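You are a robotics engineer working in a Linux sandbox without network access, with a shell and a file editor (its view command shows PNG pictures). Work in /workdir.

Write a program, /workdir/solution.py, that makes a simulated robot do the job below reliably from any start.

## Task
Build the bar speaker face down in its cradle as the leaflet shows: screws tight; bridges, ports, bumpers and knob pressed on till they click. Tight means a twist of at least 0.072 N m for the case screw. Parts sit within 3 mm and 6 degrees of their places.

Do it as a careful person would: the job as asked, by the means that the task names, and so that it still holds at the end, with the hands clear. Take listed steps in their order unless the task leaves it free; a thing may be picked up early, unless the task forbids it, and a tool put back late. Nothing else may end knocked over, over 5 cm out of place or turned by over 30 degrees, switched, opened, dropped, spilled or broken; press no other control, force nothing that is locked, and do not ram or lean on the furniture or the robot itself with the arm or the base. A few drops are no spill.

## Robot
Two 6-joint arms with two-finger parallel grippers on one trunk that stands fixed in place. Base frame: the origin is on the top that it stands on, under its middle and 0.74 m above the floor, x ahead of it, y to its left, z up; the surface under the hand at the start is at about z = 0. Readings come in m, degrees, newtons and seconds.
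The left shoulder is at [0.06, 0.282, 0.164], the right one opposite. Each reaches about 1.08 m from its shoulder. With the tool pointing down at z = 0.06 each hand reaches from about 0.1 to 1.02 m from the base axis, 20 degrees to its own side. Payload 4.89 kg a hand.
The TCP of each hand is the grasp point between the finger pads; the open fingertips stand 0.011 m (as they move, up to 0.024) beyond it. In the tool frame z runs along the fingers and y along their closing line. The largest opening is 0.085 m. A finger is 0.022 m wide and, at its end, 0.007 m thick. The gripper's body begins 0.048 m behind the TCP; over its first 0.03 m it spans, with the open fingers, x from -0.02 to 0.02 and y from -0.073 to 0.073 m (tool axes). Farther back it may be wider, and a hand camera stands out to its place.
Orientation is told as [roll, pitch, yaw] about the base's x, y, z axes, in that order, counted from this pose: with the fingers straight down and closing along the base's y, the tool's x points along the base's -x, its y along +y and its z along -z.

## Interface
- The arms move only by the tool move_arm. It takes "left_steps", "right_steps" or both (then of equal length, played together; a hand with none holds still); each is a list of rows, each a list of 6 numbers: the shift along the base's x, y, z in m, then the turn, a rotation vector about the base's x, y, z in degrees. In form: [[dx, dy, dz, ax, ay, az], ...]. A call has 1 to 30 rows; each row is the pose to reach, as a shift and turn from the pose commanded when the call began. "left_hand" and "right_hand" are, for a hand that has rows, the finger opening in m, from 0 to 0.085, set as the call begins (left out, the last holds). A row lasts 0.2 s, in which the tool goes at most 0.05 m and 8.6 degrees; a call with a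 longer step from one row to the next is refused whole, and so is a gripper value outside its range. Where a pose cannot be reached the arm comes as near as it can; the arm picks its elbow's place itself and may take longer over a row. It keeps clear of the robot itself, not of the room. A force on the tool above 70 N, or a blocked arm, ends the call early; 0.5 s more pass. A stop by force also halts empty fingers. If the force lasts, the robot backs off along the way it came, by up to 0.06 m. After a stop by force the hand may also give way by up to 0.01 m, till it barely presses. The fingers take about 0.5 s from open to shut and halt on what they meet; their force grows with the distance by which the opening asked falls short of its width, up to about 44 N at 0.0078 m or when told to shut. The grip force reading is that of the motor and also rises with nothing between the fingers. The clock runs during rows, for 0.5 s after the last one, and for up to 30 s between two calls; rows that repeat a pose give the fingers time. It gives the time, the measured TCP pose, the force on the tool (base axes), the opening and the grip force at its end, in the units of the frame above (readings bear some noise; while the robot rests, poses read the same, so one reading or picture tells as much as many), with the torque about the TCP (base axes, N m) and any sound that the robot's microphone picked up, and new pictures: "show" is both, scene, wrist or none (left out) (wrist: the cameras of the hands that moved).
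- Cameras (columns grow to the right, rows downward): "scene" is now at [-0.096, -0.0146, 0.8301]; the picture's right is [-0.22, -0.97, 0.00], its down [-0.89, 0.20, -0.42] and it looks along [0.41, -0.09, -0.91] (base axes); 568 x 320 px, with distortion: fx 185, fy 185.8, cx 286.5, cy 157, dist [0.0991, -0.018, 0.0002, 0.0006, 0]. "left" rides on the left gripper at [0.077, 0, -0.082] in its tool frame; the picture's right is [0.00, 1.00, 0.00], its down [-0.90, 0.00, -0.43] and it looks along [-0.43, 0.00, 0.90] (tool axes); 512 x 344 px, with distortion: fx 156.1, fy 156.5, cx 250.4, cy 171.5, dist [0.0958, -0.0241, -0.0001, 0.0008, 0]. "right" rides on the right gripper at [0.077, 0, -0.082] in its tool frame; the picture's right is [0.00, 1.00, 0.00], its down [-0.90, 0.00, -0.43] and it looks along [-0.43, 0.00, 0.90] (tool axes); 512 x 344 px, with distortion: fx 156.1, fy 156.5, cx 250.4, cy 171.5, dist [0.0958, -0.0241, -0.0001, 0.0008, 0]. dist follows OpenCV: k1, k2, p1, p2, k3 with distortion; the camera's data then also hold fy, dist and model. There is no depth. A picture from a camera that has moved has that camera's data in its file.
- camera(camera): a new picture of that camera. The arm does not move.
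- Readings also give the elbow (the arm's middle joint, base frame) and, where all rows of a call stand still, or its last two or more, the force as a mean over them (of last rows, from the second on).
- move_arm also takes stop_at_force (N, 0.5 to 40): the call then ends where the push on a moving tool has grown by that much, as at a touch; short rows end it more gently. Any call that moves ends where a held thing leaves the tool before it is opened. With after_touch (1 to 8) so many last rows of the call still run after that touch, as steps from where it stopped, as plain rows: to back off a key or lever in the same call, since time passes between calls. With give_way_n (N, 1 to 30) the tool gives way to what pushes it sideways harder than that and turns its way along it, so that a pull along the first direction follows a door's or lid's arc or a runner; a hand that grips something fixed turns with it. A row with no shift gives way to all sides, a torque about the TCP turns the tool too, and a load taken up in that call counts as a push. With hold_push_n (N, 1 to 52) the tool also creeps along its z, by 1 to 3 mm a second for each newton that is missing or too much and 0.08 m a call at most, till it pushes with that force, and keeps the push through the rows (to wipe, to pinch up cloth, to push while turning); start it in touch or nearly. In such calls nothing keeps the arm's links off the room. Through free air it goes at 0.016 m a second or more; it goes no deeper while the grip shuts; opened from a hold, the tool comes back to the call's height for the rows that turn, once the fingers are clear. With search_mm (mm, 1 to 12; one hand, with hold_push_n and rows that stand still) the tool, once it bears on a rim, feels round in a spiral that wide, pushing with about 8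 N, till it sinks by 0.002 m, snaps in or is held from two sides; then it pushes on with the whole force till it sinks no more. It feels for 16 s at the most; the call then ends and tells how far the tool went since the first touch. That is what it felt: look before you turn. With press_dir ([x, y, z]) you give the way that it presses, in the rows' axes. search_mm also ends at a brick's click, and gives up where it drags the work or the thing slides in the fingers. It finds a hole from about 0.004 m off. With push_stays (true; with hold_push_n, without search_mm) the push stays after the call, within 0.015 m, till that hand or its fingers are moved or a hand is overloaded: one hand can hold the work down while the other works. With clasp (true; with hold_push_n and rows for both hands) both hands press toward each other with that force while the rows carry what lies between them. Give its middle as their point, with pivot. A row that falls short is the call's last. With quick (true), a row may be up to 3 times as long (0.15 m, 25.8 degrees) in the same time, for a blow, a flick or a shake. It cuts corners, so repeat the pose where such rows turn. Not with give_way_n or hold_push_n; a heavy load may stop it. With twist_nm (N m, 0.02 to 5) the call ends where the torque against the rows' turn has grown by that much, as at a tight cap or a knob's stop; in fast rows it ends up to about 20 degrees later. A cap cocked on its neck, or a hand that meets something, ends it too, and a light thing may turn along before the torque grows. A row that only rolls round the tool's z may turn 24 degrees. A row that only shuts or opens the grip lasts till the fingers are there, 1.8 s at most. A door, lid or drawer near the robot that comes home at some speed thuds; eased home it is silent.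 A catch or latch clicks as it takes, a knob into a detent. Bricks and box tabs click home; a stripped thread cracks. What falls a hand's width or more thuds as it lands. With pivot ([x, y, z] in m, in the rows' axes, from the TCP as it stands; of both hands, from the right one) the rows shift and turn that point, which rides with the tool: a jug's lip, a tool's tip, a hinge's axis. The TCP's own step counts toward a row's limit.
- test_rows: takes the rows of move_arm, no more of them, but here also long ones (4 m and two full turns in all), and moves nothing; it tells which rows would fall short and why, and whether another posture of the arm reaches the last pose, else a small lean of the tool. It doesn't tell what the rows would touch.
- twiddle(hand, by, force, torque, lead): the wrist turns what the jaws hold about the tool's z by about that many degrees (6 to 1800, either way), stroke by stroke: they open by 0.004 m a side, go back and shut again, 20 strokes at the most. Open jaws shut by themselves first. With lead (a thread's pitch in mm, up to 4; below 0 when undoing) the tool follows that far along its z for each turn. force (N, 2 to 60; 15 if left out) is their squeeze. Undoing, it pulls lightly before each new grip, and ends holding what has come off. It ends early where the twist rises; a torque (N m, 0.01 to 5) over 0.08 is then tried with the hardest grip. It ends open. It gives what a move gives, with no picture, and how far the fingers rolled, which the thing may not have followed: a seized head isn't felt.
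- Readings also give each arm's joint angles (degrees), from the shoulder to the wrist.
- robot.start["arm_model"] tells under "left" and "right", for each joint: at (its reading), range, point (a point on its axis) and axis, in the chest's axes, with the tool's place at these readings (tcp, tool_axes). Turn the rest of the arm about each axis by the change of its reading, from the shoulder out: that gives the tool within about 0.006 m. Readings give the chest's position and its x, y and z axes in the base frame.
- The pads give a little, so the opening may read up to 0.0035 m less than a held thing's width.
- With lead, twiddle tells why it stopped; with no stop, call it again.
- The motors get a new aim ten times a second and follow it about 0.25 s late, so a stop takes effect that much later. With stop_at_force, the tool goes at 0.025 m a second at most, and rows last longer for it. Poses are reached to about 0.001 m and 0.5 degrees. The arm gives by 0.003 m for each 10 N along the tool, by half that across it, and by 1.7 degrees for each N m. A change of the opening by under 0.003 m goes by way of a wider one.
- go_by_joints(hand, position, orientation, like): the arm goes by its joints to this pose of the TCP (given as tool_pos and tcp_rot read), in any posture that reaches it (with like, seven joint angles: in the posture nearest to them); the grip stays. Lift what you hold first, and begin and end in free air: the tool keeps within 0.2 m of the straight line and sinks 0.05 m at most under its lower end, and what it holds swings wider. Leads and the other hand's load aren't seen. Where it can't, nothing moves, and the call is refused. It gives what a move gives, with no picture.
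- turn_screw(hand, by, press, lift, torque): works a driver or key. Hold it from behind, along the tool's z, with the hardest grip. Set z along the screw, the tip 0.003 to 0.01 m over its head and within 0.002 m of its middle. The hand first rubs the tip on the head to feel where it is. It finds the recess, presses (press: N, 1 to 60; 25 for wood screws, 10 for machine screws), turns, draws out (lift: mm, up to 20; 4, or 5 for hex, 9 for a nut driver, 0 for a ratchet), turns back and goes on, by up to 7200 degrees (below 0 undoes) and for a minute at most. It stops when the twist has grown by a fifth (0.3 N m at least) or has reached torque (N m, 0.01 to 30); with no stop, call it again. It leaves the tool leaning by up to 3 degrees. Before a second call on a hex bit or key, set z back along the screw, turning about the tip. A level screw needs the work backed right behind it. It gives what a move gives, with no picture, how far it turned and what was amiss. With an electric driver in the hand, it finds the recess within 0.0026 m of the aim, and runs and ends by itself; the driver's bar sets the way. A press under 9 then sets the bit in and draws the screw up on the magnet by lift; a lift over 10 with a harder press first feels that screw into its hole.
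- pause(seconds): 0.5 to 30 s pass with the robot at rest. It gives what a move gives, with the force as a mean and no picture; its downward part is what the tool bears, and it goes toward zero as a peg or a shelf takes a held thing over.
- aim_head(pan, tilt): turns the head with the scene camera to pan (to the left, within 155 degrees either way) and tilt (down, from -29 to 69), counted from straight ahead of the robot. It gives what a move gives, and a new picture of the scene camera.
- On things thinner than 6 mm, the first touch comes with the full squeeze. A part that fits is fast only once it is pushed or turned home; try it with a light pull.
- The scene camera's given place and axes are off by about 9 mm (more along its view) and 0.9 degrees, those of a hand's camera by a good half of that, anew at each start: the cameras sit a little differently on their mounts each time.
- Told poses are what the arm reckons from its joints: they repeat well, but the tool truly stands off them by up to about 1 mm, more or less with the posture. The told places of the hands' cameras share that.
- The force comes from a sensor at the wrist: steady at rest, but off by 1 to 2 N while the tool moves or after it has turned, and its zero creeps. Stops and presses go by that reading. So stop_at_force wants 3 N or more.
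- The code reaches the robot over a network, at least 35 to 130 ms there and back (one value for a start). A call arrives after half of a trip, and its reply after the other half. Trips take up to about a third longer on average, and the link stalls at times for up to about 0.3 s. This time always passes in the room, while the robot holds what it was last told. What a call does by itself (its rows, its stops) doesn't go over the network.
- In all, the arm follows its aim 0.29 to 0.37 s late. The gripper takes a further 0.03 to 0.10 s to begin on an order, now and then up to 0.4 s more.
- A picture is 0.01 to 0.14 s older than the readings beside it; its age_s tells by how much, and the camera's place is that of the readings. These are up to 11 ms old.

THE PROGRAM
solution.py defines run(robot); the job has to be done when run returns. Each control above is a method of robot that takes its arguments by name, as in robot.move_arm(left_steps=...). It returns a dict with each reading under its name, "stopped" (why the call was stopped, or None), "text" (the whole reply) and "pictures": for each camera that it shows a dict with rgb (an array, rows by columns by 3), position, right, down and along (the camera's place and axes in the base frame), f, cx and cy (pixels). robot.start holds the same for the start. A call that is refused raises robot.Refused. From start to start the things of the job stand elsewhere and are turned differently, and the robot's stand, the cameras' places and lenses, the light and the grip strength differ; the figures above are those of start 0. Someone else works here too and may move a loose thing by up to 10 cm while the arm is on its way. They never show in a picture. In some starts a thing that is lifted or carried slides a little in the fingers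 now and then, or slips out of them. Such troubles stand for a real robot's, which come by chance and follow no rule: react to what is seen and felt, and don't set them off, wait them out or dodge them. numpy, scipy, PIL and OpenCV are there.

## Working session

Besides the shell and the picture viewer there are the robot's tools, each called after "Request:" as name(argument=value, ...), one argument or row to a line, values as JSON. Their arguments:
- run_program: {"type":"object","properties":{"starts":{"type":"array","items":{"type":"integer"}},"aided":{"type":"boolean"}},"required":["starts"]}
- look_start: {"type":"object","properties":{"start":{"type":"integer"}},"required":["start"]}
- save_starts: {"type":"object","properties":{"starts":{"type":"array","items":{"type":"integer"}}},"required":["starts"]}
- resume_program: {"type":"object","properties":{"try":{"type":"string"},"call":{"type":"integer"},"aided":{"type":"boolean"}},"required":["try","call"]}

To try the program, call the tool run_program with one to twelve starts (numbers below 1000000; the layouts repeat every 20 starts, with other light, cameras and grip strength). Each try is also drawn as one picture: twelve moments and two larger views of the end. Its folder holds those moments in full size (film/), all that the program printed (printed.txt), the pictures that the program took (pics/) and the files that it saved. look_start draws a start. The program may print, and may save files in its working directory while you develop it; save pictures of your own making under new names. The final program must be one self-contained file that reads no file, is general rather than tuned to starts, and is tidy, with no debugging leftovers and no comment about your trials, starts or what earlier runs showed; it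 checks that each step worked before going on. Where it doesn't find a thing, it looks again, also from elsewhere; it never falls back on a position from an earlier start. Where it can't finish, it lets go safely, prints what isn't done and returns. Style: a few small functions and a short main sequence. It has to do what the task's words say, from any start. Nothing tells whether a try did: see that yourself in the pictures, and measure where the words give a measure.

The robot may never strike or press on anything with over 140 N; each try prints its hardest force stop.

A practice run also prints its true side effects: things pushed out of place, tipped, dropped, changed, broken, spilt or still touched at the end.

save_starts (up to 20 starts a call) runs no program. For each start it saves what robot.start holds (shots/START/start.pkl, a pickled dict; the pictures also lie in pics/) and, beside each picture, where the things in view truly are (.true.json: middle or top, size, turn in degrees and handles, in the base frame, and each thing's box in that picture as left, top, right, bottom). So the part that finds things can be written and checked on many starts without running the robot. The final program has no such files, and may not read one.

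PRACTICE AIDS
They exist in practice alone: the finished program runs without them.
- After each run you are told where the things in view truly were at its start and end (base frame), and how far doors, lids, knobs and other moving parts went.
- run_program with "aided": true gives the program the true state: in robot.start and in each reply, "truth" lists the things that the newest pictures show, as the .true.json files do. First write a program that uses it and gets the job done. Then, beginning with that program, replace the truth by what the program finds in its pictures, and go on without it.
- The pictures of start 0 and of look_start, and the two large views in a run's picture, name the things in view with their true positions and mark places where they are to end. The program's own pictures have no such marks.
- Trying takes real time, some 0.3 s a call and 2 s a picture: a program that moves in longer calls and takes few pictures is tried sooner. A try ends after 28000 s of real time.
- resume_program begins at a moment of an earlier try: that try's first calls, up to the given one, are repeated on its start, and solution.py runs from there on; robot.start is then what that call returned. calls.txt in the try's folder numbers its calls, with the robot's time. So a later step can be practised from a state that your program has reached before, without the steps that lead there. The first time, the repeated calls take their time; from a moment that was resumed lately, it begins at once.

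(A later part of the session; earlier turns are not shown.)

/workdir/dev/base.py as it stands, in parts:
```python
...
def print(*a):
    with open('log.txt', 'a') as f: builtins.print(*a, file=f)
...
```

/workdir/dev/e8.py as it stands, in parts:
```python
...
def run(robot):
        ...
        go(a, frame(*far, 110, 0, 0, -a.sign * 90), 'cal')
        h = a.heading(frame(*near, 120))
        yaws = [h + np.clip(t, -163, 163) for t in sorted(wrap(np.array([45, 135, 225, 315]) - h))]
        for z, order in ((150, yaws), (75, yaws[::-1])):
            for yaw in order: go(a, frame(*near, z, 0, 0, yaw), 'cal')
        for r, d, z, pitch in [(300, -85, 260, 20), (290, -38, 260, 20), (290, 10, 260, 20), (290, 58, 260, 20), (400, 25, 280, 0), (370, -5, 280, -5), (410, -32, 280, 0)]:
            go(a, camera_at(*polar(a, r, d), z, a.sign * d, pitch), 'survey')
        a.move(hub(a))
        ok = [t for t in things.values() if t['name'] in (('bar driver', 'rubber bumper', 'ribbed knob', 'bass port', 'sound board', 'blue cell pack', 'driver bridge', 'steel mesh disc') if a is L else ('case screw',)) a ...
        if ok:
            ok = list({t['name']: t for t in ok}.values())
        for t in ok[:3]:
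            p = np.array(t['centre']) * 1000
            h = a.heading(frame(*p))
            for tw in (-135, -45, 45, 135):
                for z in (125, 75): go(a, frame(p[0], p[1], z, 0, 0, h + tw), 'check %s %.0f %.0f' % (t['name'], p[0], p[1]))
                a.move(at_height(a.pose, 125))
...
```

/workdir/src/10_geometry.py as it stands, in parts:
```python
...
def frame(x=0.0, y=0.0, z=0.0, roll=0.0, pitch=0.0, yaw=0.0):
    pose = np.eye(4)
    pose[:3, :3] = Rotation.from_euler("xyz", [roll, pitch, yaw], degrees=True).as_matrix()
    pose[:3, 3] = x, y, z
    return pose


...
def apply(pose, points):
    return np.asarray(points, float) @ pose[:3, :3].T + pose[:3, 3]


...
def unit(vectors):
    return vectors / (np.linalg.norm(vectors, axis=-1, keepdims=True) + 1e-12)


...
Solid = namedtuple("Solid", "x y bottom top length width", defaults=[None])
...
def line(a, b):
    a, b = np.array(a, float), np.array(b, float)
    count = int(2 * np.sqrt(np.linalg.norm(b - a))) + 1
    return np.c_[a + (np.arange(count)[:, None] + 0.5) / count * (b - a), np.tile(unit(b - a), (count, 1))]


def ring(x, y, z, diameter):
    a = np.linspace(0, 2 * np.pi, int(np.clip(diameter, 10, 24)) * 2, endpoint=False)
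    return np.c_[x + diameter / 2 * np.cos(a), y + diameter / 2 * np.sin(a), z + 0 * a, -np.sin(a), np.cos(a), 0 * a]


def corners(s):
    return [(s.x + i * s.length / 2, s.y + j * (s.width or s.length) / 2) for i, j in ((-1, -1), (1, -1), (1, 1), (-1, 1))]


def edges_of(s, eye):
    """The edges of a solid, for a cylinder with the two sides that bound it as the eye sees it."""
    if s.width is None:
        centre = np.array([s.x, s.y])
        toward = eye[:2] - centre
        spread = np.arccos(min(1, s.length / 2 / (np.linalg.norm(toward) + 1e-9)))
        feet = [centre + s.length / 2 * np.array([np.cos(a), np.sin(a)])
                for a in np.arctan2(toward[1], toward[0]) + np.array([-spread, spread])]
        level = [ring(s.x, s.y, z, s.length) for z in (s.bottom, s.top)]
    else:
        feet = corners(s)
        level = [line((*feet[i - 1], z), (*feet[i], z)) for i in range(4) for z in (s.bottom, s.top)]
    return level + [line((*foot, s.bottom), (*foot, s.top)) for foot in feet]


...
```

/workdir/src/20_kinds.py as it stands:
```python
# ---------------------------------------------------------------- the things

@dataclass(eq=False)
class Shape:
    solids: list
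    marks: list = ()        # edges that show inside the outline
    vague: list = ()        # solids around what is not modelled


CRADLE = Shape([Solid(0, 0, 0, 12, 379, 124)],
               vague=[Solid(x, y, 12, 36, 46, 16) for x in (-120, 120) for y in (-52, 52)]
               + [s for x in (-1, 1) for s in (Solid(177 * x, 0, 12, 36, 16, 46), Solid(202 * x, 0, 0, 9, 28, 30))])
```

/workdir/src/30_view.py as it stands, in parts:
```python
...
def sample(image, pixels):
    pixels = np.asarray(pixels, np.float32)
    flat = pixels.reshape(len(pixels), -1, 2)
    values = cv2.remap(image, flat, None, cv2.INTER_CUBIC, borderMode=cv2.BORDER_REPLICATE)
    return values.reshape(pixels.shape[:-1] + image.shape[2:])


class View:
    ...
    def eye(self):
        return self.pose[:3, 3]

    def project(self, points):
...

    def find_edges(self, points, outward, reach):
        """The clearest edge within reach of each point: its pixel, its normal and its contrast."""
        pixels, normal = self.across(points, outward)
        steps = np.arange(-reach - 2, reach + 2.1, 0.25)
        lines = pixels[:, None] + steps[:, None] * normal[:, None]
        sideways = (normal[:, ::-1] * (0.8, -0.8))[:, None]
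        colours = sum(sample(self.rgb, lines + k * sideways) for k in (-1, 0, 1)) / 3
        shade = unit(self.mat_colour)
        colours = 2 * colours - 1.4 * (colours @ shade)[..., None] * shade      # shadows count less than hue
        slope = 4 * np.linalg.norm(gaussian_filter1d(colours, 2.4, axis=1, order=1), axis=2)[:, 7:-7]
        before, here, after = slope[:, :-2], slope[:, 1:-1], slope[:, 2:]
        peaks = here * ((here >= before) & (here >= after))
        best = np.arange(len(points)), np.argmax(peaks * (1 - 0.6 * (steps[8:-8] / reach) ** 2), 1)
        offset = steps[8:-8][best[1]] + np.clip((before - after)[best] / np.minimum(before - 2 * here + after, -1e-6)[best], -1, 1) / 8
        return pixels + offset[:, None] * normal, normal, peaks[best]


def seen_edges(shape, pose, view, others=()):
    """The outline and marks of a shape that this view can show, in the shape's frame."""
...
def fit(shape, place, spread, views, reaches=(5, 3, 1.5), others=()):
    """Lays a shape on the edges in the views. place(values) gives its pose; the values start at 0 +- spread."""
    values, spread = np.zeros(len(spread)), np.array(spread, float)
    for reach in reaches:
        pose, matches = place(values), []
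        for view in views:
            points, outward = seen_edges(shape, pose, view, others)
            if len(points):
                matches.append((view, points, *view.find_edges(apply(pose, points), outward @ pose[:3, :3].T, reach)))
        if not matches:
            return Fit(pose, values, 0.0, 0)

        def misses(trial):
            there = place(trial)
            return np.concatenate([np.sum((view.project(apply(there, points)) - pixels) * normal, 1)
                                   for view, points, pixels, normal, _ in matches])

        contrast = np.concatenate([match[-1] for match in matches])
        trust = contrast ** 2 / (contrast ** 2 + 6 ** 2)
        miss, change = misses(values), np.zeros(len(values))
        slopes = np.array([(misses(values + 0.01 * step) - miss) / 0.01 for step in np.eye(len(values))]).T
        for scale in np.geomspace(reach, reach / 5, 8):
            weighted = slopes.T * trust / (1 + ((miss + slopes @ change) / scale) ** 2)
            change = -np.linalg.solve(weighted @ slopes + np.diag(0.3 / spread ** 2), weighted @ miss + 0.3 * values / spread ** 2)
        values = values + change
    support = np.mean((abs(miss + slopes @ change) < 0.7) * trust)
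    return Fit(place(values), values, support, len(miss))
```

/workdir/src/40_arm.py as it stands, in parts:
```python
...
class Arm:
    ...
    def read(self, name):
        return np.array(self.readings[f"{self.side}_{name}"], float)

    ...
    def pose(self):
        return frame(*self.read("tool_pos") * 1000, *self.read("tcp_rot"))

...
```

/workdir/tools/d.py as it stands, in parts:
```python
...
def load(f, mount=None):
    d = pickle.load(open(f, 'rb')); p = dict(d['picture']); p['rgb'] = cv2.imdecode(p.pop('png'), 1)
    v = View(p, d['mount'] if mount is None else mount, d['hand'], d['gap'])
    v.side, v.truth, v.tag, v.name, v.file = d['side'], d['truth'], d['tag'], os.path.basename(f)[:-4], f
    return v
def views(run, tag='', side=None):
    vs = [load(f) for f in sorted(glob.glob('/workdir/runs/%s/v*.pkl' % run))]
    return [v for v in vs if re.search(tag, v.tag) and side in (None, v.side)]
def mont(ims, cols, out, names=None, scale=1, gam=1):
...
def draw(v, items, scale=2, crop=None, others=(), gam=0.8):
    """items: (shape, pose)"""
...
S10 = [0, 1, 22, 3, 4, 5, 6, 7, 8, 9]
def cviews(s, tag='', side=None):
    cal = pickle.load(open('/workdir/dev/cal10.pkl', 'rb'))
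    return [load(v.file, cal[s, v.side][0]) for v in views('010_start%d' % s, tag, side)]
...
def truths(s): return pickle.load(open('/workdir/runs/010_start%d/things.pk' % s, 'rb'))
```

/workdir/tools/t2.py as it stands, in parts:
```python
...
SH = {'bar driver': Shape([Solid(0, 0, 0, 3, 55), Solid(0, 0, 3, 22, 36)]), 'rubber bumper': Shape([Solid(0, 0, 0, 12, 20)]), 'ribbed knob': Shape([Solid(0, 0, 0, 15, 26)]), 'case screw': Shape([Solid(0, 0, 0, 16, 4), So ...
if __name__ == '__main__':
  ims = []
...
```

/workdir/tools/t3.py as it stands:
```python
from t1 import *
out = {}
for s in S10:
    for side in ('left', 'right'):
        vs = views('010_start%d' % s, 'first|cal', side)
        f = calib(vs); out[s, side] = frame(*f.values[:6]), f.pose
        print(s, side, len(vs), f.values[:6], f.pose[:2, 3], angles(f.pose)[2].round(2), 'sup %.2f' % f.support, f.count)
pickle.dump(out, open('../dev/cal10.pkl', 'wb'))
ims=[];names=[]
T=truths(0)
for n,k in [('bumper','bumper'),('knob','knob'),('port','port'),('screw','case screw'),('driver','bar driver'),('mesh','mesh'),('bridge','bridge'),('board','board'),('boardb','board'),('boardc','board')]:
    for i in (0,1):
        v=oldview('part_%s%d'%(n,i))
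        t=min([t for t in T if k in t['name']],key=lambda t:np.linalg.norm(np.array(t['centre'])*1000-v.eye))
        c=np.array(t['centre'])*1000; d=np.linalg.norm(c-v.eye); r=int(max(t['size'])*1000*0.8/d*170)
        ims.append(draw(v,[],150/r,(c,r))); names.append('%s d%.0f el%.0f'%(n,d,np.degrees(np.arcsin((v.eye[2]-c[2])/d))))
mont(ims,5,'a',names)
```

View /workdir/v/a.png

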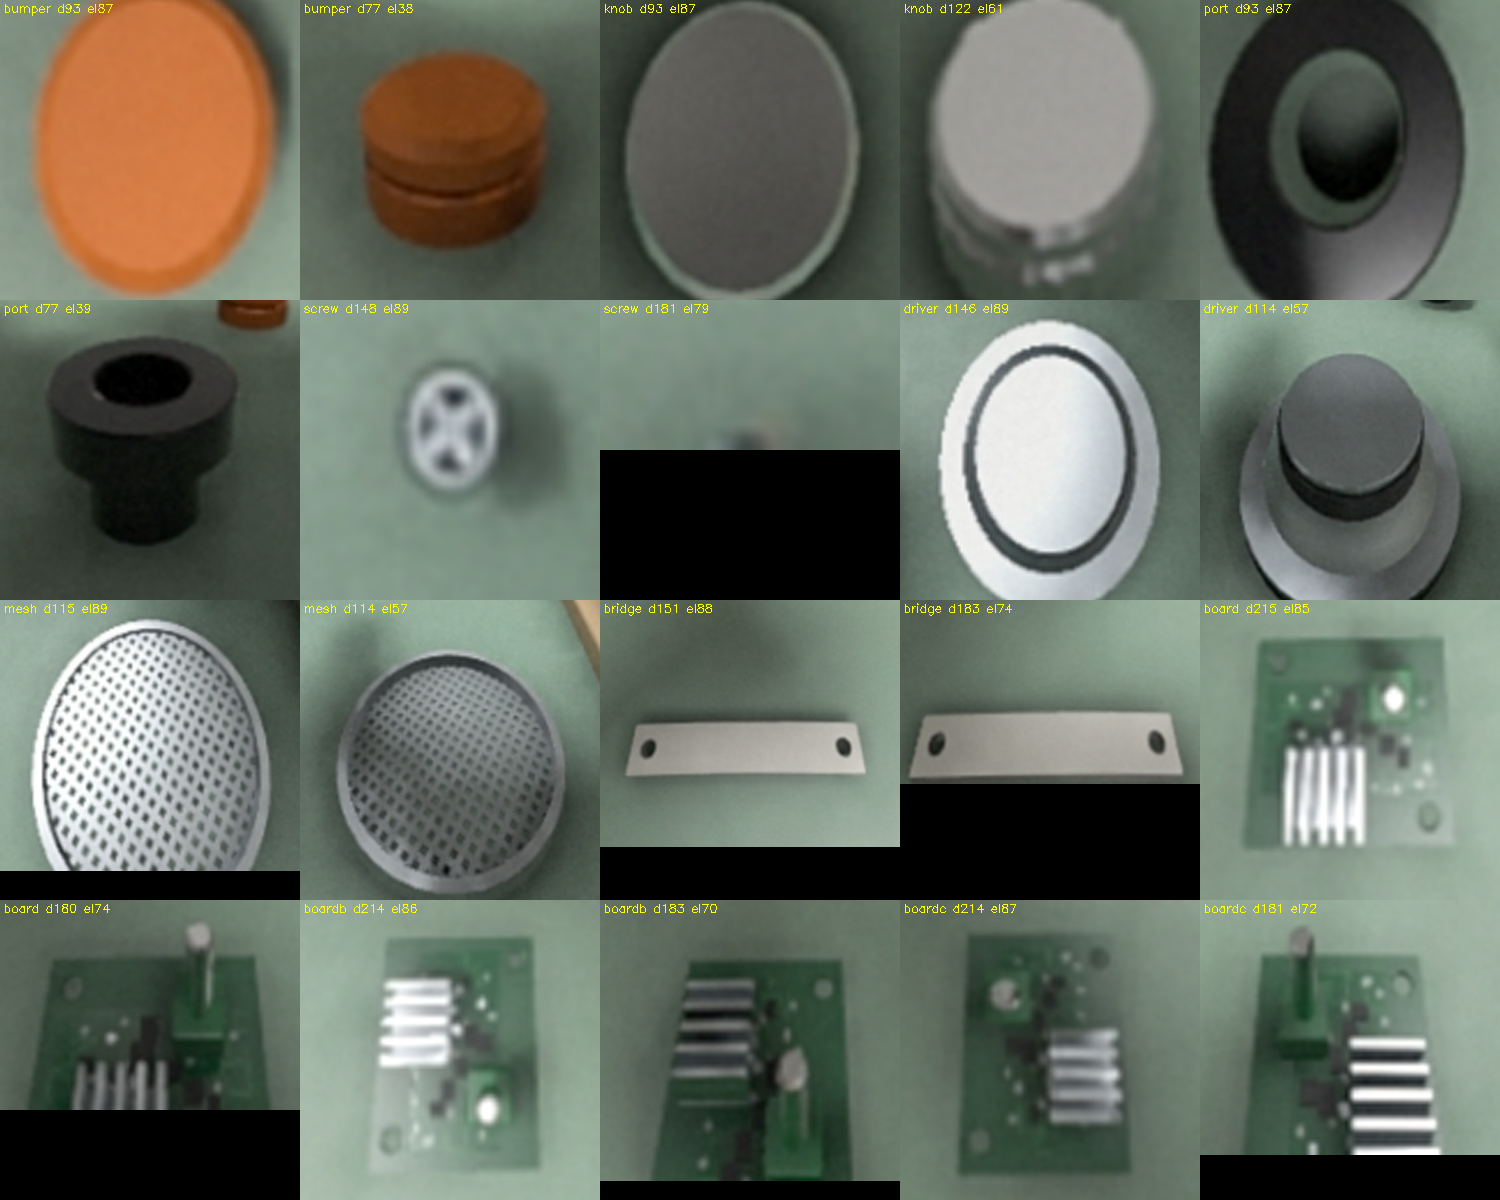

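```bash
cd /workdir && python - <<'E'
s=open('src/10_geometry.py').read()
s=s.replace('''def corners(s):
    return [(s.x + i * s.length / 2, s.y + j * (s.width or s.length) / 2) for i, j in ((-1, -1), (1, -1), (1, 1), (-1, 1))]
''','''def corners(x, y, length, width):
    return [(x + i * length / 2, y + j * width / 2) for i, j in ((-1, -1), (1, -1), (1, 1), (-1, 1))]


def rectangle(x, y, z, length, width):
    points = [(*corner, z) for corner in corners(x, y, length, width)]
    return [line(points[i - 1], points[i]) for i in range(4)]
''')
s=s.replace('''        feet = corners(s)
        level = [line((*feet[i - 1], z), (*feet[i], z)) for i in range(4) for z in (s.bottom, s.top)]
''','''        feet = corners(s.x, s.y, s.length, s.width)
        level = rectangle(s.x, s.y, s.bottom, s.length, s.width) + rectangle(s.x, s.y, s.top, s.length, s.width)
''')
open('src/10_geometry.py','w').write(s)
E
cd tools && cat > t4.py <<'E'
from d import *
from scipy.optimize import minimize
M = {
 'rubber bumper': (lambda d, c, h: Shape([Solid(0, 0, 0.3, h - c, d), Solid(0, 0, h - c, h, d - 2 * c)]), [20, 1.5, 12]),
 'ribbed knob': (lambda d, h: Shape([], [ring(0, 0, h, d)]), [24.5, 15]),
 'bass port': (lambda d, h, f, t, b: Shape([Solid(0, 0, 0, f, t), Solid(0, 0, f, h, d)], [ring(0, 0, h, b)]), [27, 22, 13, 18, 14]),
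 'bar driver': (lambda d, h, D, f: Shape([Solid(0, 0, 0, f, D), Solid(0, 0, f, h, d)], [ring(0, 0, h, d), ring(0, 0, f, D)]), [35, 24, 55, 3]),
 'steel mesh disc': (lambda d, h: Shape([], [ring(0, 0, h, d)]), [55, 6]),
 'case screw': (lambda d, h: Shape([], [ring(0, 0, h, d)]), [8, 20]),
 'driver bridge': (lambda l, w, h, d, x: Shape([], rectangle(0, 0, h, l, w) + [ring(x, 0, h, d), ring(-x, 0, h, d)]), [94, 16, 8, 6, 40]),
 'blue cell pack': (lambda l, w, a, b: Shape([Solid(0, 0, a, b, l, w)], vague=[Solid(*c, 0, 20, 8) for c in corners(0, 0, l, w)]), [65, 37, 2, 17]),
 'sound board': (lambda l, w, h: Shape([], rectangle(0, 0, h, l, w), vague=[Solid(10, -12, 0, 48, 14), Solid(-14, 9, 0, 20, 20, 24)]), [48, 58, 2]),
}
G = {}
for s in S10:
    for v in cviews(s, 'check'):
        G.setdefault((' '.join(v.tag.split()[1:-2]), s), []).append(v)
def start(name, s, vs):
    w = vs[0].tag.split(); p = np.array([float(w[-2]), float(w[-1])])
    t = min([t for t in truths(s) if t['name'] == name], key=lambda t: np.linalg.norm(np.array(t['centre'][:2]) * 1000 - p))
    return frame(*p, yaw=t['yaw'])
def level(p): return lambda x: p @ frame(x[0], x[1], yaw=x[2])
def cost(shape, sets):
    c = []
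    for vs, p in sets:
        for v in vs:
            pts, o = seen_edges(shape, p, v)
            if not len(pts): continue
            P = apply(p, pts); q, n, k = v.find_edges(P, o @ p[:3, :3].T, 2)
            m = np.sum((v.project(P) - q) * n, 1); c.append(k ** 2 / (k ** 2 + 36) / (1 + (m / 0.5) ** 2))
    return -np.mean(np.concatenate(c))
def report(name, shape, ims):
    E = []
    for (n, s), vs in G.items():
        if n != name or (n, s) == ('bar driver', 5): continue
        f = fit(shape, level(start(n, s, vs)), [3, 3, 3], vs, (4, 3, 1.5)); e = []
        for v in vs:
            g = fit(shape, level(f.pose @ frame(*np.random.randn(2))), [3, 3, 3], [v], (4, 2.5, 1.5))
            e.append(np.r_[(g.pose - f.pose)[:2, 3] @ v.hand[:2, :2], g.values[2], g.support])
        e = np.array(e); E.append(e)
        print('   ', s, 'mean hi', e[::2].mean(0), 'lo', e[1::2].mean(0), 'sd hi', e[::2, :3].std(0), 'lo', e[1::2, :3].std(0))
        if len(E) <= 2:
            r = {'case screw': 14, 'driver bridge': 60, 'blue cell pack': 50, 'sound board': 50, 'bar driver': 38, 'steel mesh disc': 38}.get(name, 24)
            ims += [draw(v, [(shape, f.pose)], 100 / r, (f.pose[:3, 3] + [0, 0, 12], r)) for v in vs[1:4:2]]
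if __name__ == '__main__':
  ims = []
  for name, (make, x0) in M.items():
    sets = [(vs, fit(make(*x0), level(start(n, s, vs)), [3, 3, 3], vs, (4, 3, 1.5)).pose) for (n, s), vs in G.items() if n == name and (n, s) != ('bar driver', 5)][:5]
    if not sets: print(name, 'no data'); continue
    r = minimize(lambda x: cost(make(*x), sets), x0, method='Nelder-Mead', options=dict(initial_simplex=np.array(x0) + np.vstack([np.zeros(len(x0)), -0.5 * np.eye(len(x0))]), maxfev=25 * len(x0), xatol=0.03))
    print(name, len(sets), r.x, round(r.fun, 3))
    report(name, make(*r.x), ims)
  mont(ims, 8, 'a')
E
time python t4.py
```

```text
rubber bumper 5 [18.85  1.4  13.42] -0.713
    0 mean hi [0.34 0.01 0.   0.82] lo [ 0.2   0.06 -0.    0.94] sd hi [0.31 0.04 0.  ] lo [0.18 0.13 0.  ]
    22 mean hi [ 0.04 -0.01  0.    0.82] lo [ 0.22 -0.09  0.    0.87] sd hi [0.14 0.14 0.  ] lo [0.12 0.17 0.  ]
    3 mean hi [ 0.42 -0.01 -0.    0.85] lo [ 0.19  0.06 -0.    0.95] sd hi [0.24 0.04 0.  ] lo [0.14 0.09 0.  ]
    4 mean hi [ 0.54 -0.23  0.    0.84] lo [0.14 0.07 0.   0.9 ] sd hi [0.31 0.13 0.  ] lo [0.03 0.04 0.  ]
    7 mean hi [ 0.18 -0.11  0.    0.9 ] lo [ 0.15 -0.11 -0.    0.91] sd hi [0.26 0.23 0.  ] lo [0.17 0.16 0.  ]
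    8 mean hi [0.23 0.03 0.   0.87] lo [ 0.11 -0.15 -0.    0.95] sd hi [0.3  0.15 0.  ] lo [0.11 0.08 0.  ]
ribbed knob 1 [24.13 14.68] -0.586
    9 mean hi [-0.16 -0.02  0.    0.84] lo [-0.73  0.19  0.    0.66] sd hi [0.33 0.21 0.  ] lo [1.15 0.18 0.  ]
bass port 3 [26.13 22.69 15.35 16.63 13.79] -0.589
    0 mean hi [-0.08 -0.03 -0.    0.74] lo [-0.06  0.02  0.    0.74] sd hi [0.1  0.18 0.  ] lo [0.04 0.18 0.  ]
    6 mean hi [ 0.02 -0.01  0.    0.74] lo [-0.04  0.13  0.    0.75] sd hi [0.29 0.09 0.  ] lo [0.16 0.04 0.  ]
    7 mean hi [ 0.28 -0.09 -0.    0.71] lo [ 0.03 -0.1  -0.    0.58] sd hi [0.1  0.11 0.  ] lo [0.11 0.03 0.  ]
bar driver 4 [33.85 24.65 55.09  7.29] -0.63
    1 mean hi [0.03 0.11 0.   0.79] lo [ 0.02  0.04 -0.    0.79] sd hi [0.11 0.14 0.  ] lo [0.12 0.03 0.  ]
    3 mean hi [0.2  0.05 0.   0.8 ] lo [ 0.2   0.14 -0.    0.79] sd hi [0.14 0.16 0.  ] lo [0.03 0.09 0.  ]
    6 mean hi [ 0.07 -0.13 -0.    0.79] lo [ 0.07  0.07 -0.01  0.84] sd hi [0.09 0.24 0.01] lo [0.11 0.08 0.  ]
    9 mean hi [ 0.03  0.05 -0.    0.73] lo [-0.1   0.05 -0.    0.72] sd hi [0.16 0.15 0.  ] lo [0.15 0.11 0.  ]
steel mesh disc 1 [55.78  7.49] -0.681
    9 mean hi [ 0.18 -0.18 -0.    0.82] lo [-0.06 -0.1   0.    0.83] sd hi [0.21 0.08 0.  ] lo [0.15 0.17 0.  ]
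case screw 4 [ 8.13 20.46] -0.579
    4 mean hi [-0.16 -0.24  0.    0.78] lo [-0.12  0.41  0.    0.69] sd hi [0.29 0.27 0.  ] lo [0.15 0.43 0.  ]
    7 mean hi [-0.64 -0.35 -0.    0.77] lo [ 0.05  0.09 -0.    0.82] sd hi [1.11 0.24 0.  ] lo [0.19 0.15 0.  ]
    8 mean hi [ 0.06 -0.07  0.    0.74] lo [-0.6   1.12  0.    0.62] sd hi [0.41 0.12 0.  ] lo [1.01 0.9  0.  ]
    9 mean hi [-0.8   0.13 -0.    0.8 ] lo [-0.52  0.51  0.    0.78] sd hi [0.56 0.21 0.  ] lo [0.55 0.52 0.  ]
driver bridge 2 [93.89 16.21  8.69  4.89 39.83] -0.859
    4 mean hi [-0.06  0.11 -0.01  0.94] lo [-0.04 -0.03  0.03  0.92] sd hi [0.06 0.09 0.05] lo [0.11 0.14 0.09]
    5 mean hi [-0.02  0.03  0.02  0.98] lo [0.06 0.07 0.   0.97] sd hi [0.11 0.08 0.06] lo [0.11 0.11 0.05]
blue cell pack 2 [63.17 36.08  5.7  16.07] -0.476
    1 mean hi [-0.17 -0.02  0.22  0.91] lo [0.17 0.02 0.07 0.86] sd hi [0.11 0.1  0.18] lo [0.26 0.11 0.21]
    22 mean hi [ 0.39 -0.38 -0.1   0.82] lo [ 0.18 -0.3  -0.08  0.83] sd hi [0.15 0.18 0.2 ] lo [0.22 0.16 0.29]
sound board 5 [47.97 57.93  2.34] -0.725
    0 mean hi [-0.09  0.02  0.11  0.81] lo [-0.24 -0.02 -0.02  0.82] sd hi [0.09 0.21 0.28] lo [0.19 0.07 0.2 ]
    1 mean hi [-0.07  0.05  0.01  0.85] lo [0.11 0.12 0.06 0.85] sd hi [0.14 0.05 0.19] lo [0.09 0.15 0.16]
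    22 mean hi [ 0.06 -0.05  0.16  0.77] lo [ 0.11 -0.02 -0.1   0.74] sd hi [0.26 0.09 0.22] lo [0.1  0.13 0.18]
    3 mean hi [ 0.08  0.11 -0.01  0.83] lo [-0.    0.15  0.01  0.88] sd hi [0.05 0.1  0.29] lo [0.16 0.09 0.09]
    6 mean hi [-0.08 -0.05  0.13  0.84] lo [-0.07  0.04  0.03  0.88] sd hi [0.18 0.1  0.22] lo [0.13 0.12 0.16]
real	0m30.299s
user	0m29.448s
sys	0m0.769s
```

View /workdir/v/a.png

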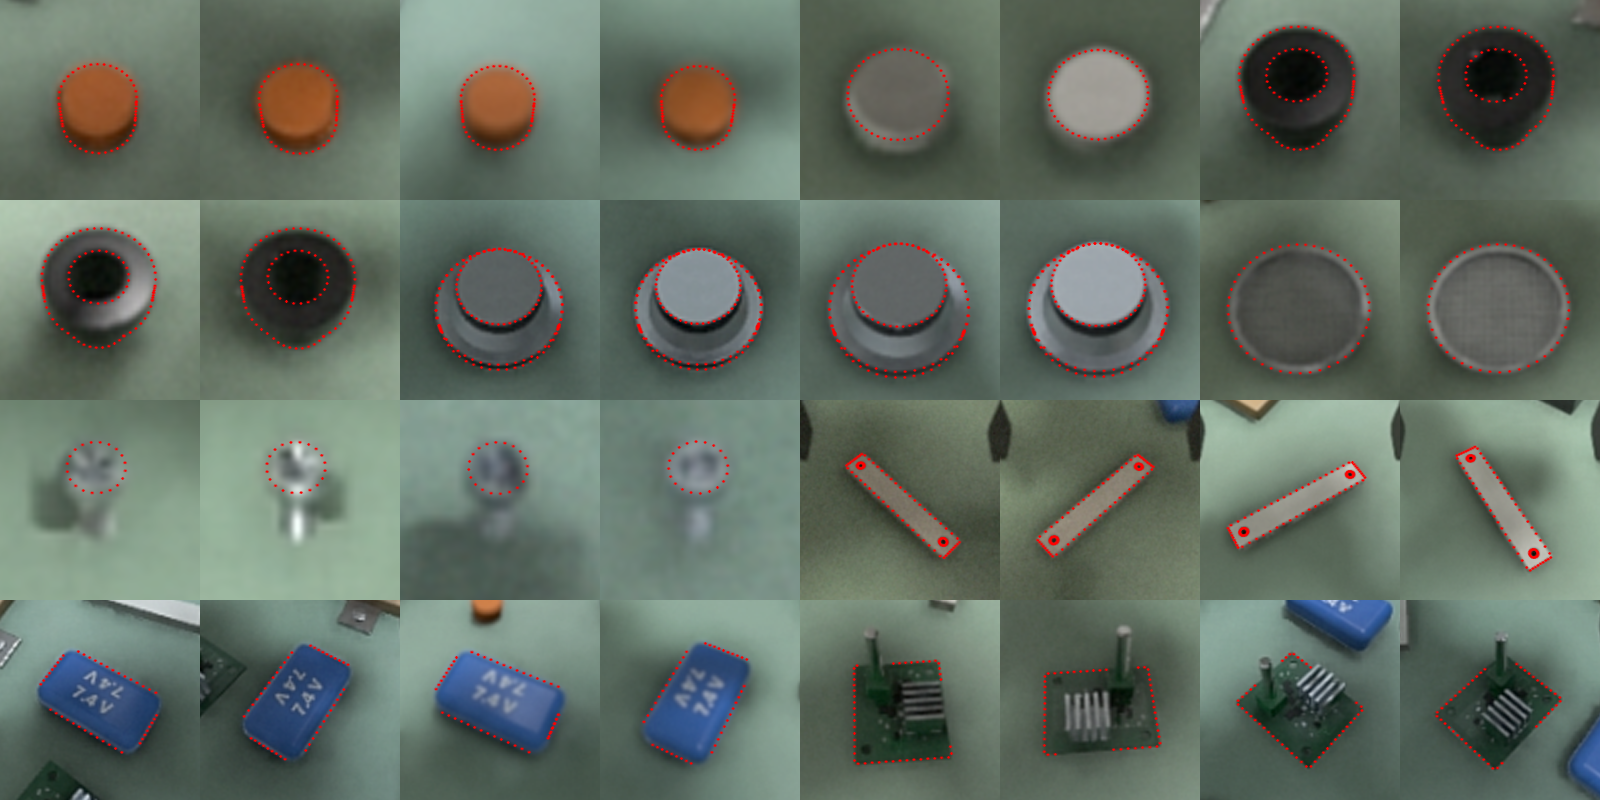

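```bash
cd /workdir && sed -i 's/CRADLE = Shape(\[Solid(0, 0, 0, 12, 379, 124)\]/CRADLE = Shape([Solid(0, 0, 0, 11.3, 379, 124)]/; s/    vague: list = ()        # solids around what is not modelled/&\n    shade: float = 0.3      # how much brightness counts against hue/' src/20_kinds.py && python - <<'E'
s=open('src/30_view.py').read()
s=s.replace("def find_edges(self, points, outward, reach):","def find_edges(self, points, outward, reach, shade=0.3):")
s=s.replace('''        shade = unit(self.mat_colour)
        colours = 2 * colours - 1.4 * (colours @ shade)[..., None] * shade      # shadows count less than hue
''','''        mat = unit(self.mat_colour)
        colours = 2 * (colours - (1 - shade) * (colours @ mat)[..., None] * mat)
''')
s=s.replace("outward @ pose[:3, :3].T, reach)))","outward @ pose[:3, :3].T, reach, shape.shade)))")
open('src/30_view.py','w').write(s)
E
cd tools && python t3.py >/dev/null && cat > t5.py <<'E'
from t4 import *
ims=[]
for nm, sh in [('ring .1', Shape([], [ring(0, 0, 19.8, 8.2)], shade=0.1)), ('sil .1', Shape([Solid(0,0,0,17,3.4), Solid(0,0,18,19.8,8.4)], shade=0.1)), ('sil 0', Shape([Solid(0,0,0,17,3.4), Solid(0,0,18,19.8,8.4)], shade=0.0)),('sil .2', Shape([Solid(0,0,0,17,3.4), Solid(0,0,18,19.8,8.4)], shade=0.2))]:
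    print(nm); report('case screw', sh, [])
report('ribbed knob', Shape([], [ring(0,0,15,24.2)], shade=.15), [])
report('rubber bumper', Shape([Solid(0,0,0,6,18.4),Solid(0,0,6,11,19.2),Solid(0,0,11,12,17)]), [])
sh = M['sound board'][0](48, 58, 1.6)
for z in (1.6, 9, 12, 15, 18, 48):
    acc = []
    for (n, s), vs in G.items():
        if n != 'sound board': continue
        f = fit(sh, level(start(n, s, vs)), [3, 3, 3], vs, (4, 3, 1.5))
        X, Y = np.meshgrid(np.arange(-32, 32.01, 0.125), np.arange(32, -32.01, -0.125))
        acc += [sample(v.rgb, v.project(apply(f.pose, np.stack([X, Y, z + 0 * X], -1)))) for v in vs]
    im = np.mean(acc, 0) * 1.6
    im[16::80, ::4] = 255; im[::4, 16::80] = 255
    ims.append(im)
mont(ims, 3, 'a', (1.6, 9, 12, 15, 18, 48))
E
python t5.py
```

```text
ring .1
    4 mean hi [-0.03 -0.23  0.    0.86] lo [0.02 0.06 0.   0.79] sd hi [0.16 0.28 0.  ] lo [0.09 0.08 0.  ]
    7 mean hi [ 0.22 -0.22  0.    0.71] lo [-0.02  0.01 -0.    0.78] sd hi [0.24 0.26 0.  ] lo [0.24 0.04 0.  ]
    8 mean hi [ 0.16 -0.13  0.    0.71] lo [0.27 0.02 0.   0.69] sd hi [0.23 0.05 0.  ] lo [0.39 0.35 0.  ]
    9 mean hi [ 0.48 -0.05  0.    0.79] lo [-0.42  0.27  0.    0.74] sd hi [0.35 0.38 0.  ] lo [0.91 0.3  0.  ]
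sil .1
    4 mean hi [-0.01 -0.12  0.    0.67] lo [ 0.35 -0.09  0.    0.56] sd hi [0.39 0.13 0.  ] lo [0.1  0.04 0.  ]
    7 mean hi [ 0.33 -0.26  0.    0.47] lo [ 0.32 -0.11  0.    0.59] sd hi [0.36 0.22 0.  ] lo [0.27 0.06 0.  ]
    8 mean hi [ 0.29 -0.05  0.    0.57] lo [ 0.16 -0.    0.    0.48] sd hi [0.47 0.13 0.  ] lo [0.23 0.26 0.  ]
    9 mean hi [0.74 0.11 0.   0.61] lo [0.37 0.48 0.   0.54] sd hi [0.39 0.26 0.  ] lo [0.7  0.57 0.  ]
sil 0
    4 mean hi [ 0.01 -0.18  0.    0.58] lo [ 0.62 -0.13  0.    0.54] sd hi [0.38 0.14 0.  ] lo [0.18 0.19 0.  ]
    7 mean hi [ 0.45 -0.18  0.    0.44] lo [ 0.4  -0.16  0.    0.51] sd hi [0.39 0.23 0.  ] lo [0.23 0.09 0.  ]
    8 mean hi [ 0.18 -0.25  0.    0.47] lo [ 0.3  -0.16  0.    0.51] sd hi [0.35 0.11 0.  ] lo [0.18 0.19 0.  ]
    9 mean hi [ 0.79 -0.03  0.    0.54] lo [ 0.33 -0.11  0.    0.52] sd hi [0.24 0.35 0.  ] lo [1.04 0.27 0.  ]
sil .2
    4 mean hi [ 0.24 -0.1   0.    0.67] lo [ 0.2  -0.06  0.    0.54] sd hi [0.55 0.11 0.  ] lo [0.21 0.12 0.  ]
    7 mean hi [ 0.06 -0.37  0.    0.55] lo [0.28 0.01 0.   0.63] sd hi [0.89 0.19 0.  ] lo [0.35 0.19 0.  ]
    8 mean hi [ 0.82 -0.01  0.    0.58] lo [-0.26  0.12  0.    0.55] sd hi [0.9  0.34 0.  ] lo [0.84 0.34 0.  ]
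    9 mean hi [-0.19  0.16  0.    0.72] lo [0.31 0.41 0.   0.58] sd hi [0.55 0.29 0.  ] lo [0.43 0.55 0.  ]
    9 mean hi [-0.54  0.    0.    0.77] lo [-1.07  0.12  0.    0.6 ] sd hi [0.28 0.29 0.  ] lo [1.21 0.22 0.  ]
    0 mean hi [0.3  0.01 0.   0.81] lo [-0.01  0.07 -0.    0.94] sd hi [0.41 0.05 0.  ] lo [0.19 0.11 0.  ]
    22 mean hi [ 0.03 -0.01  0.    0.83] lo [ 0.15 -0.07  0.    0.91] sd hi [0.16 0.15 0.  ] lo [0.08 0.17 0.  ]
    3 mean hi [ 0.3  -0.01 -0.    0.88] lo [-0.06  0.09 -0.    0.96] sd hi [0.31 0.07 0.  ] lo [0.13 0.09 0.  ]
    4 mean hi [ 0.43 -0.27  0.    0.86] lo [-0.05  0.07 -0.    0.91] sd hi [0.15 0.07 0.  ] lo [0.03 0.04 0.  ]
    7 mean hi [-0.01 -0.11  0.    0.9 ] lo [-0.03 -0.18 -0.    0.9 ] sd hi [0.31 0.24 0.  ] lo [0.22 0.2  0.  ]
    8 mean hi [0.07 0.   0.   0.87] lo [-0.12 -0.16 -0.    0.95] sd hi [0.25 0.16 0.  ] lo [0.13 0.04 0.  ]
```

View /workdir/v/a.png

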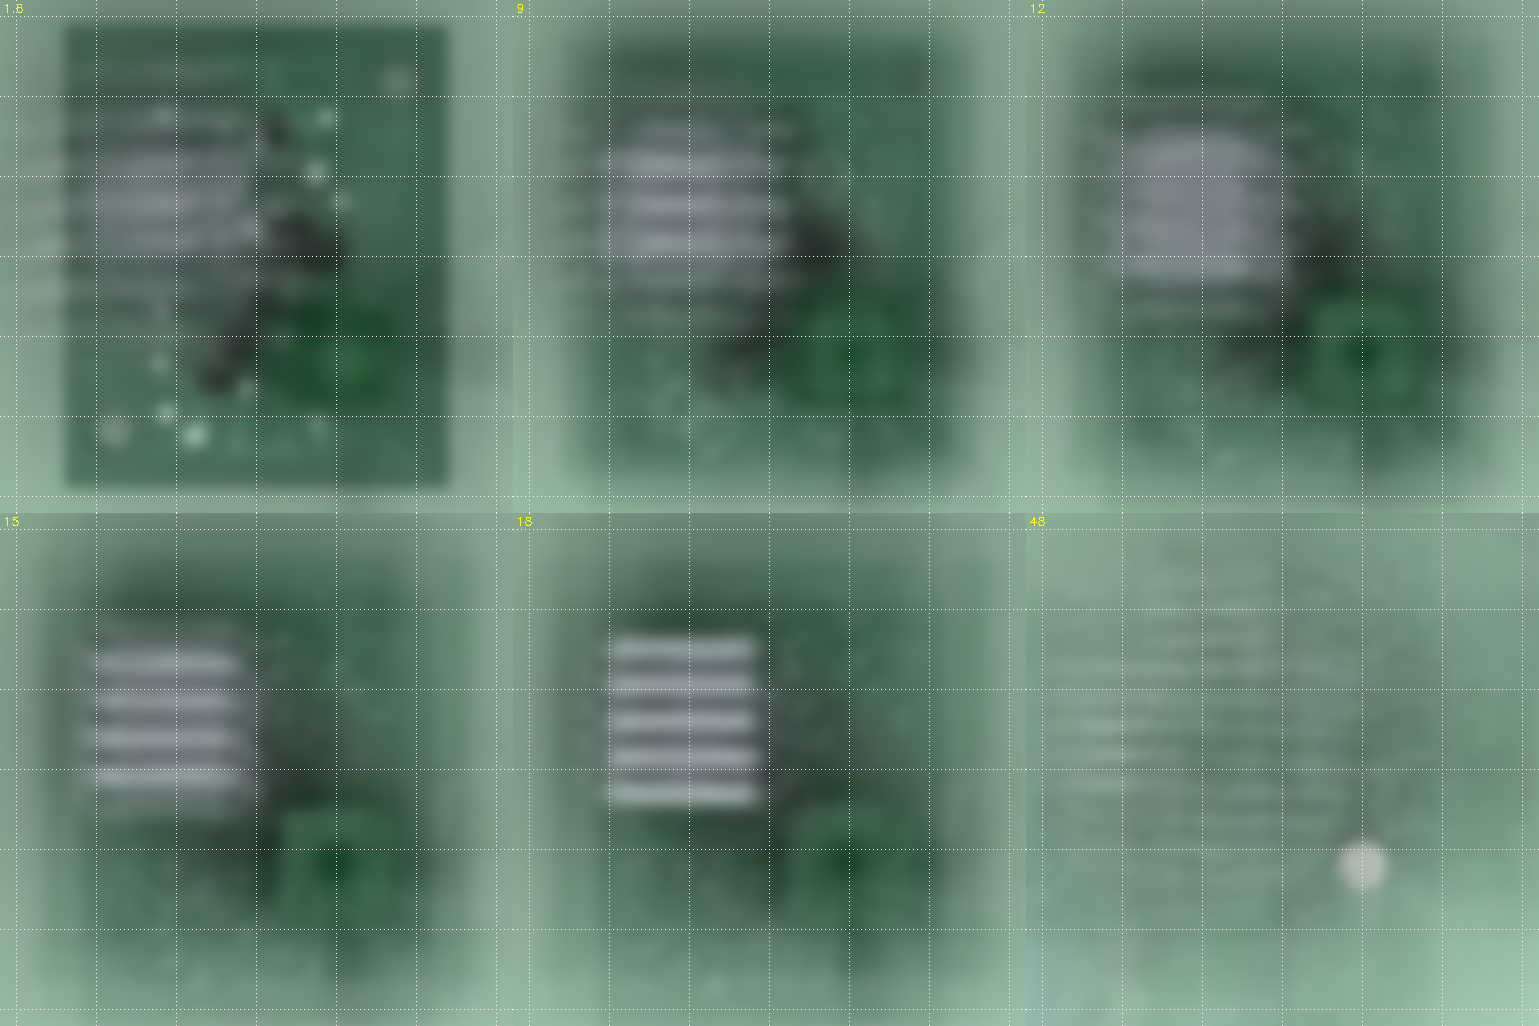

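```bash
cd /workdir/tools && cat > t6.py <<'E'
from d import *
ims=[]
for s,side,i in [(4,'left',1),(7,'right',1),(3,'left',2),(22,'right',1),(9,'right',6),(0,'right',0)]:
    v=cviews(s,'survey',side)[i]
    c=cv2.GaussianBlur(v.rgb,(0,0),0.9)/v.mat_colour*np.array([135,165,140.])
    r,g,b=np.moveaxis(c,-1,0); t=r+g+b+45
    G=(2*g-r-b)/t; W=(r-b)/t
    print(s,v.mat_colour)
    ims+=[v.rgb[::-1,::-1][70:],(G*1000+80)[::-1,::-1][70:],(W*1000+128)[::-1,::-1][70:]]
mont(ims,3,'a')
E
python t6.py
```

```text
4 [105. 119.  95.]
7 [ 98. 123. 112.]
3 [111. 137. 126.]
22 [102. 123. 105.]
9 [115. 136. 116.]
0 [114. 139. 120.]
```

View /workdir/v/a.png

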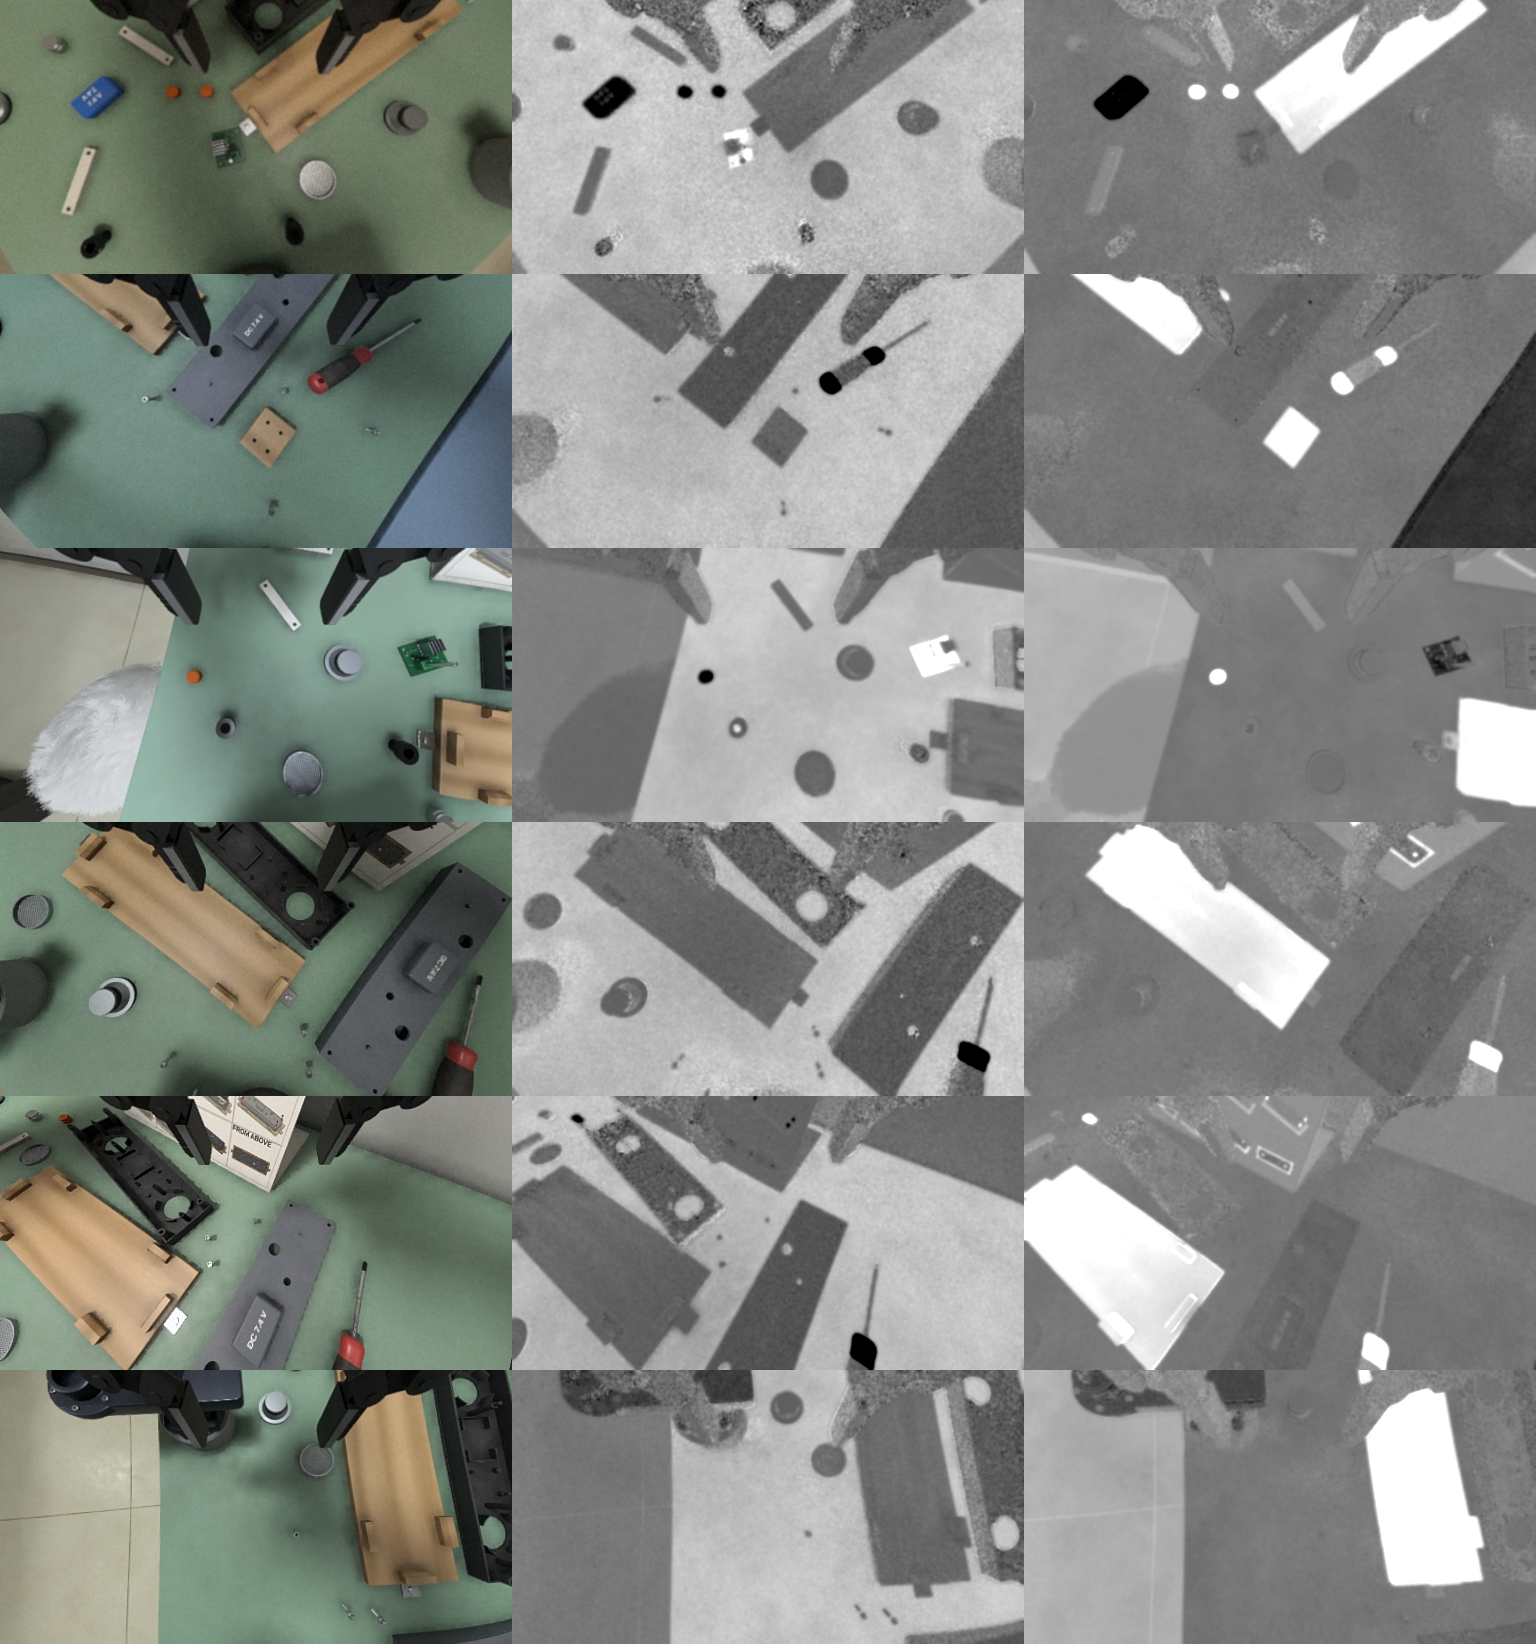

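```bash
cd /workdir/tools && cat > t7.py <<'E'
from d import *
H=Shape([Solid(0,0,0,22,340,90)]+[Solid(*c,0,43,11) for c in corners(0,0,320.8,70.4)])
def level(p): return lambda x: p @ frame(x[0], x[1], yaw=x[2])
cal=pickle.load(open('../dev/cal10.pkl','rb'))
ims=[]
X,Y=np.meshgrid(np.arange(-90,90.01,1/2.8),np.arange(48,-48.01,-1/2.8))
for s in [0,1,3,4,7,9]:
    t=[t for t in truths(s) if 'housing' in t['name']][0]; p=frame(t['centre'][0]*1000,t['centre'][1]*1000,yaw=t['yaw'])
    vs=[load(views('008_start%d'%s,'housing')[0].file,cal[s,'right'][0])]+cviews(s,'leaflet')
    for v in vs:
        f=fit(H,level(p),[3,3,2],[v]); print(s,f.values,round(f.support,2))
        ims.append(sample(v.rgb,v.project(apply(f.pose,np.stack([X,Y,9+0*X],-1))))*2.5)
mont(ims,3,'a')
E
python t7.py
```

```text
0 [-0.49  0.92 -0.2 ] 0.69
0 [ 0.36  2.42 -0.23] 0.9
0 [ 0.63  1.6  -0.05] 0.77
1 [-0.46  0.11  0.31] 0.7
1 [0.37 1.28 0.31] 0.89
1 [0.09 1.72 0.46] 0.91
3 [-0.15  1.29  0.17] 0.66
3 [-0.82  0.52  0.4 ] 0.73
3 [0.72 0.59 0.44] 0.76
4 [ 0.56 -0.1   0.19] 0.73
4 [1.21 0.95 0.27] 0.87
4 [ 0.67 -2.03  0.77] 0.6
7 [ 0.83 -0.39  0.35] 0.75
7 [1.14 0.28 0.44] 0.74
7 [-0.46 -1.02  0.48] 0.84
9 [ 0.08  0.41 -0.08] 0.78
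9 [-0.1   0.87 -0.06] 0.92
9 [-0.24 -1.44 -0.23] 0.69
```

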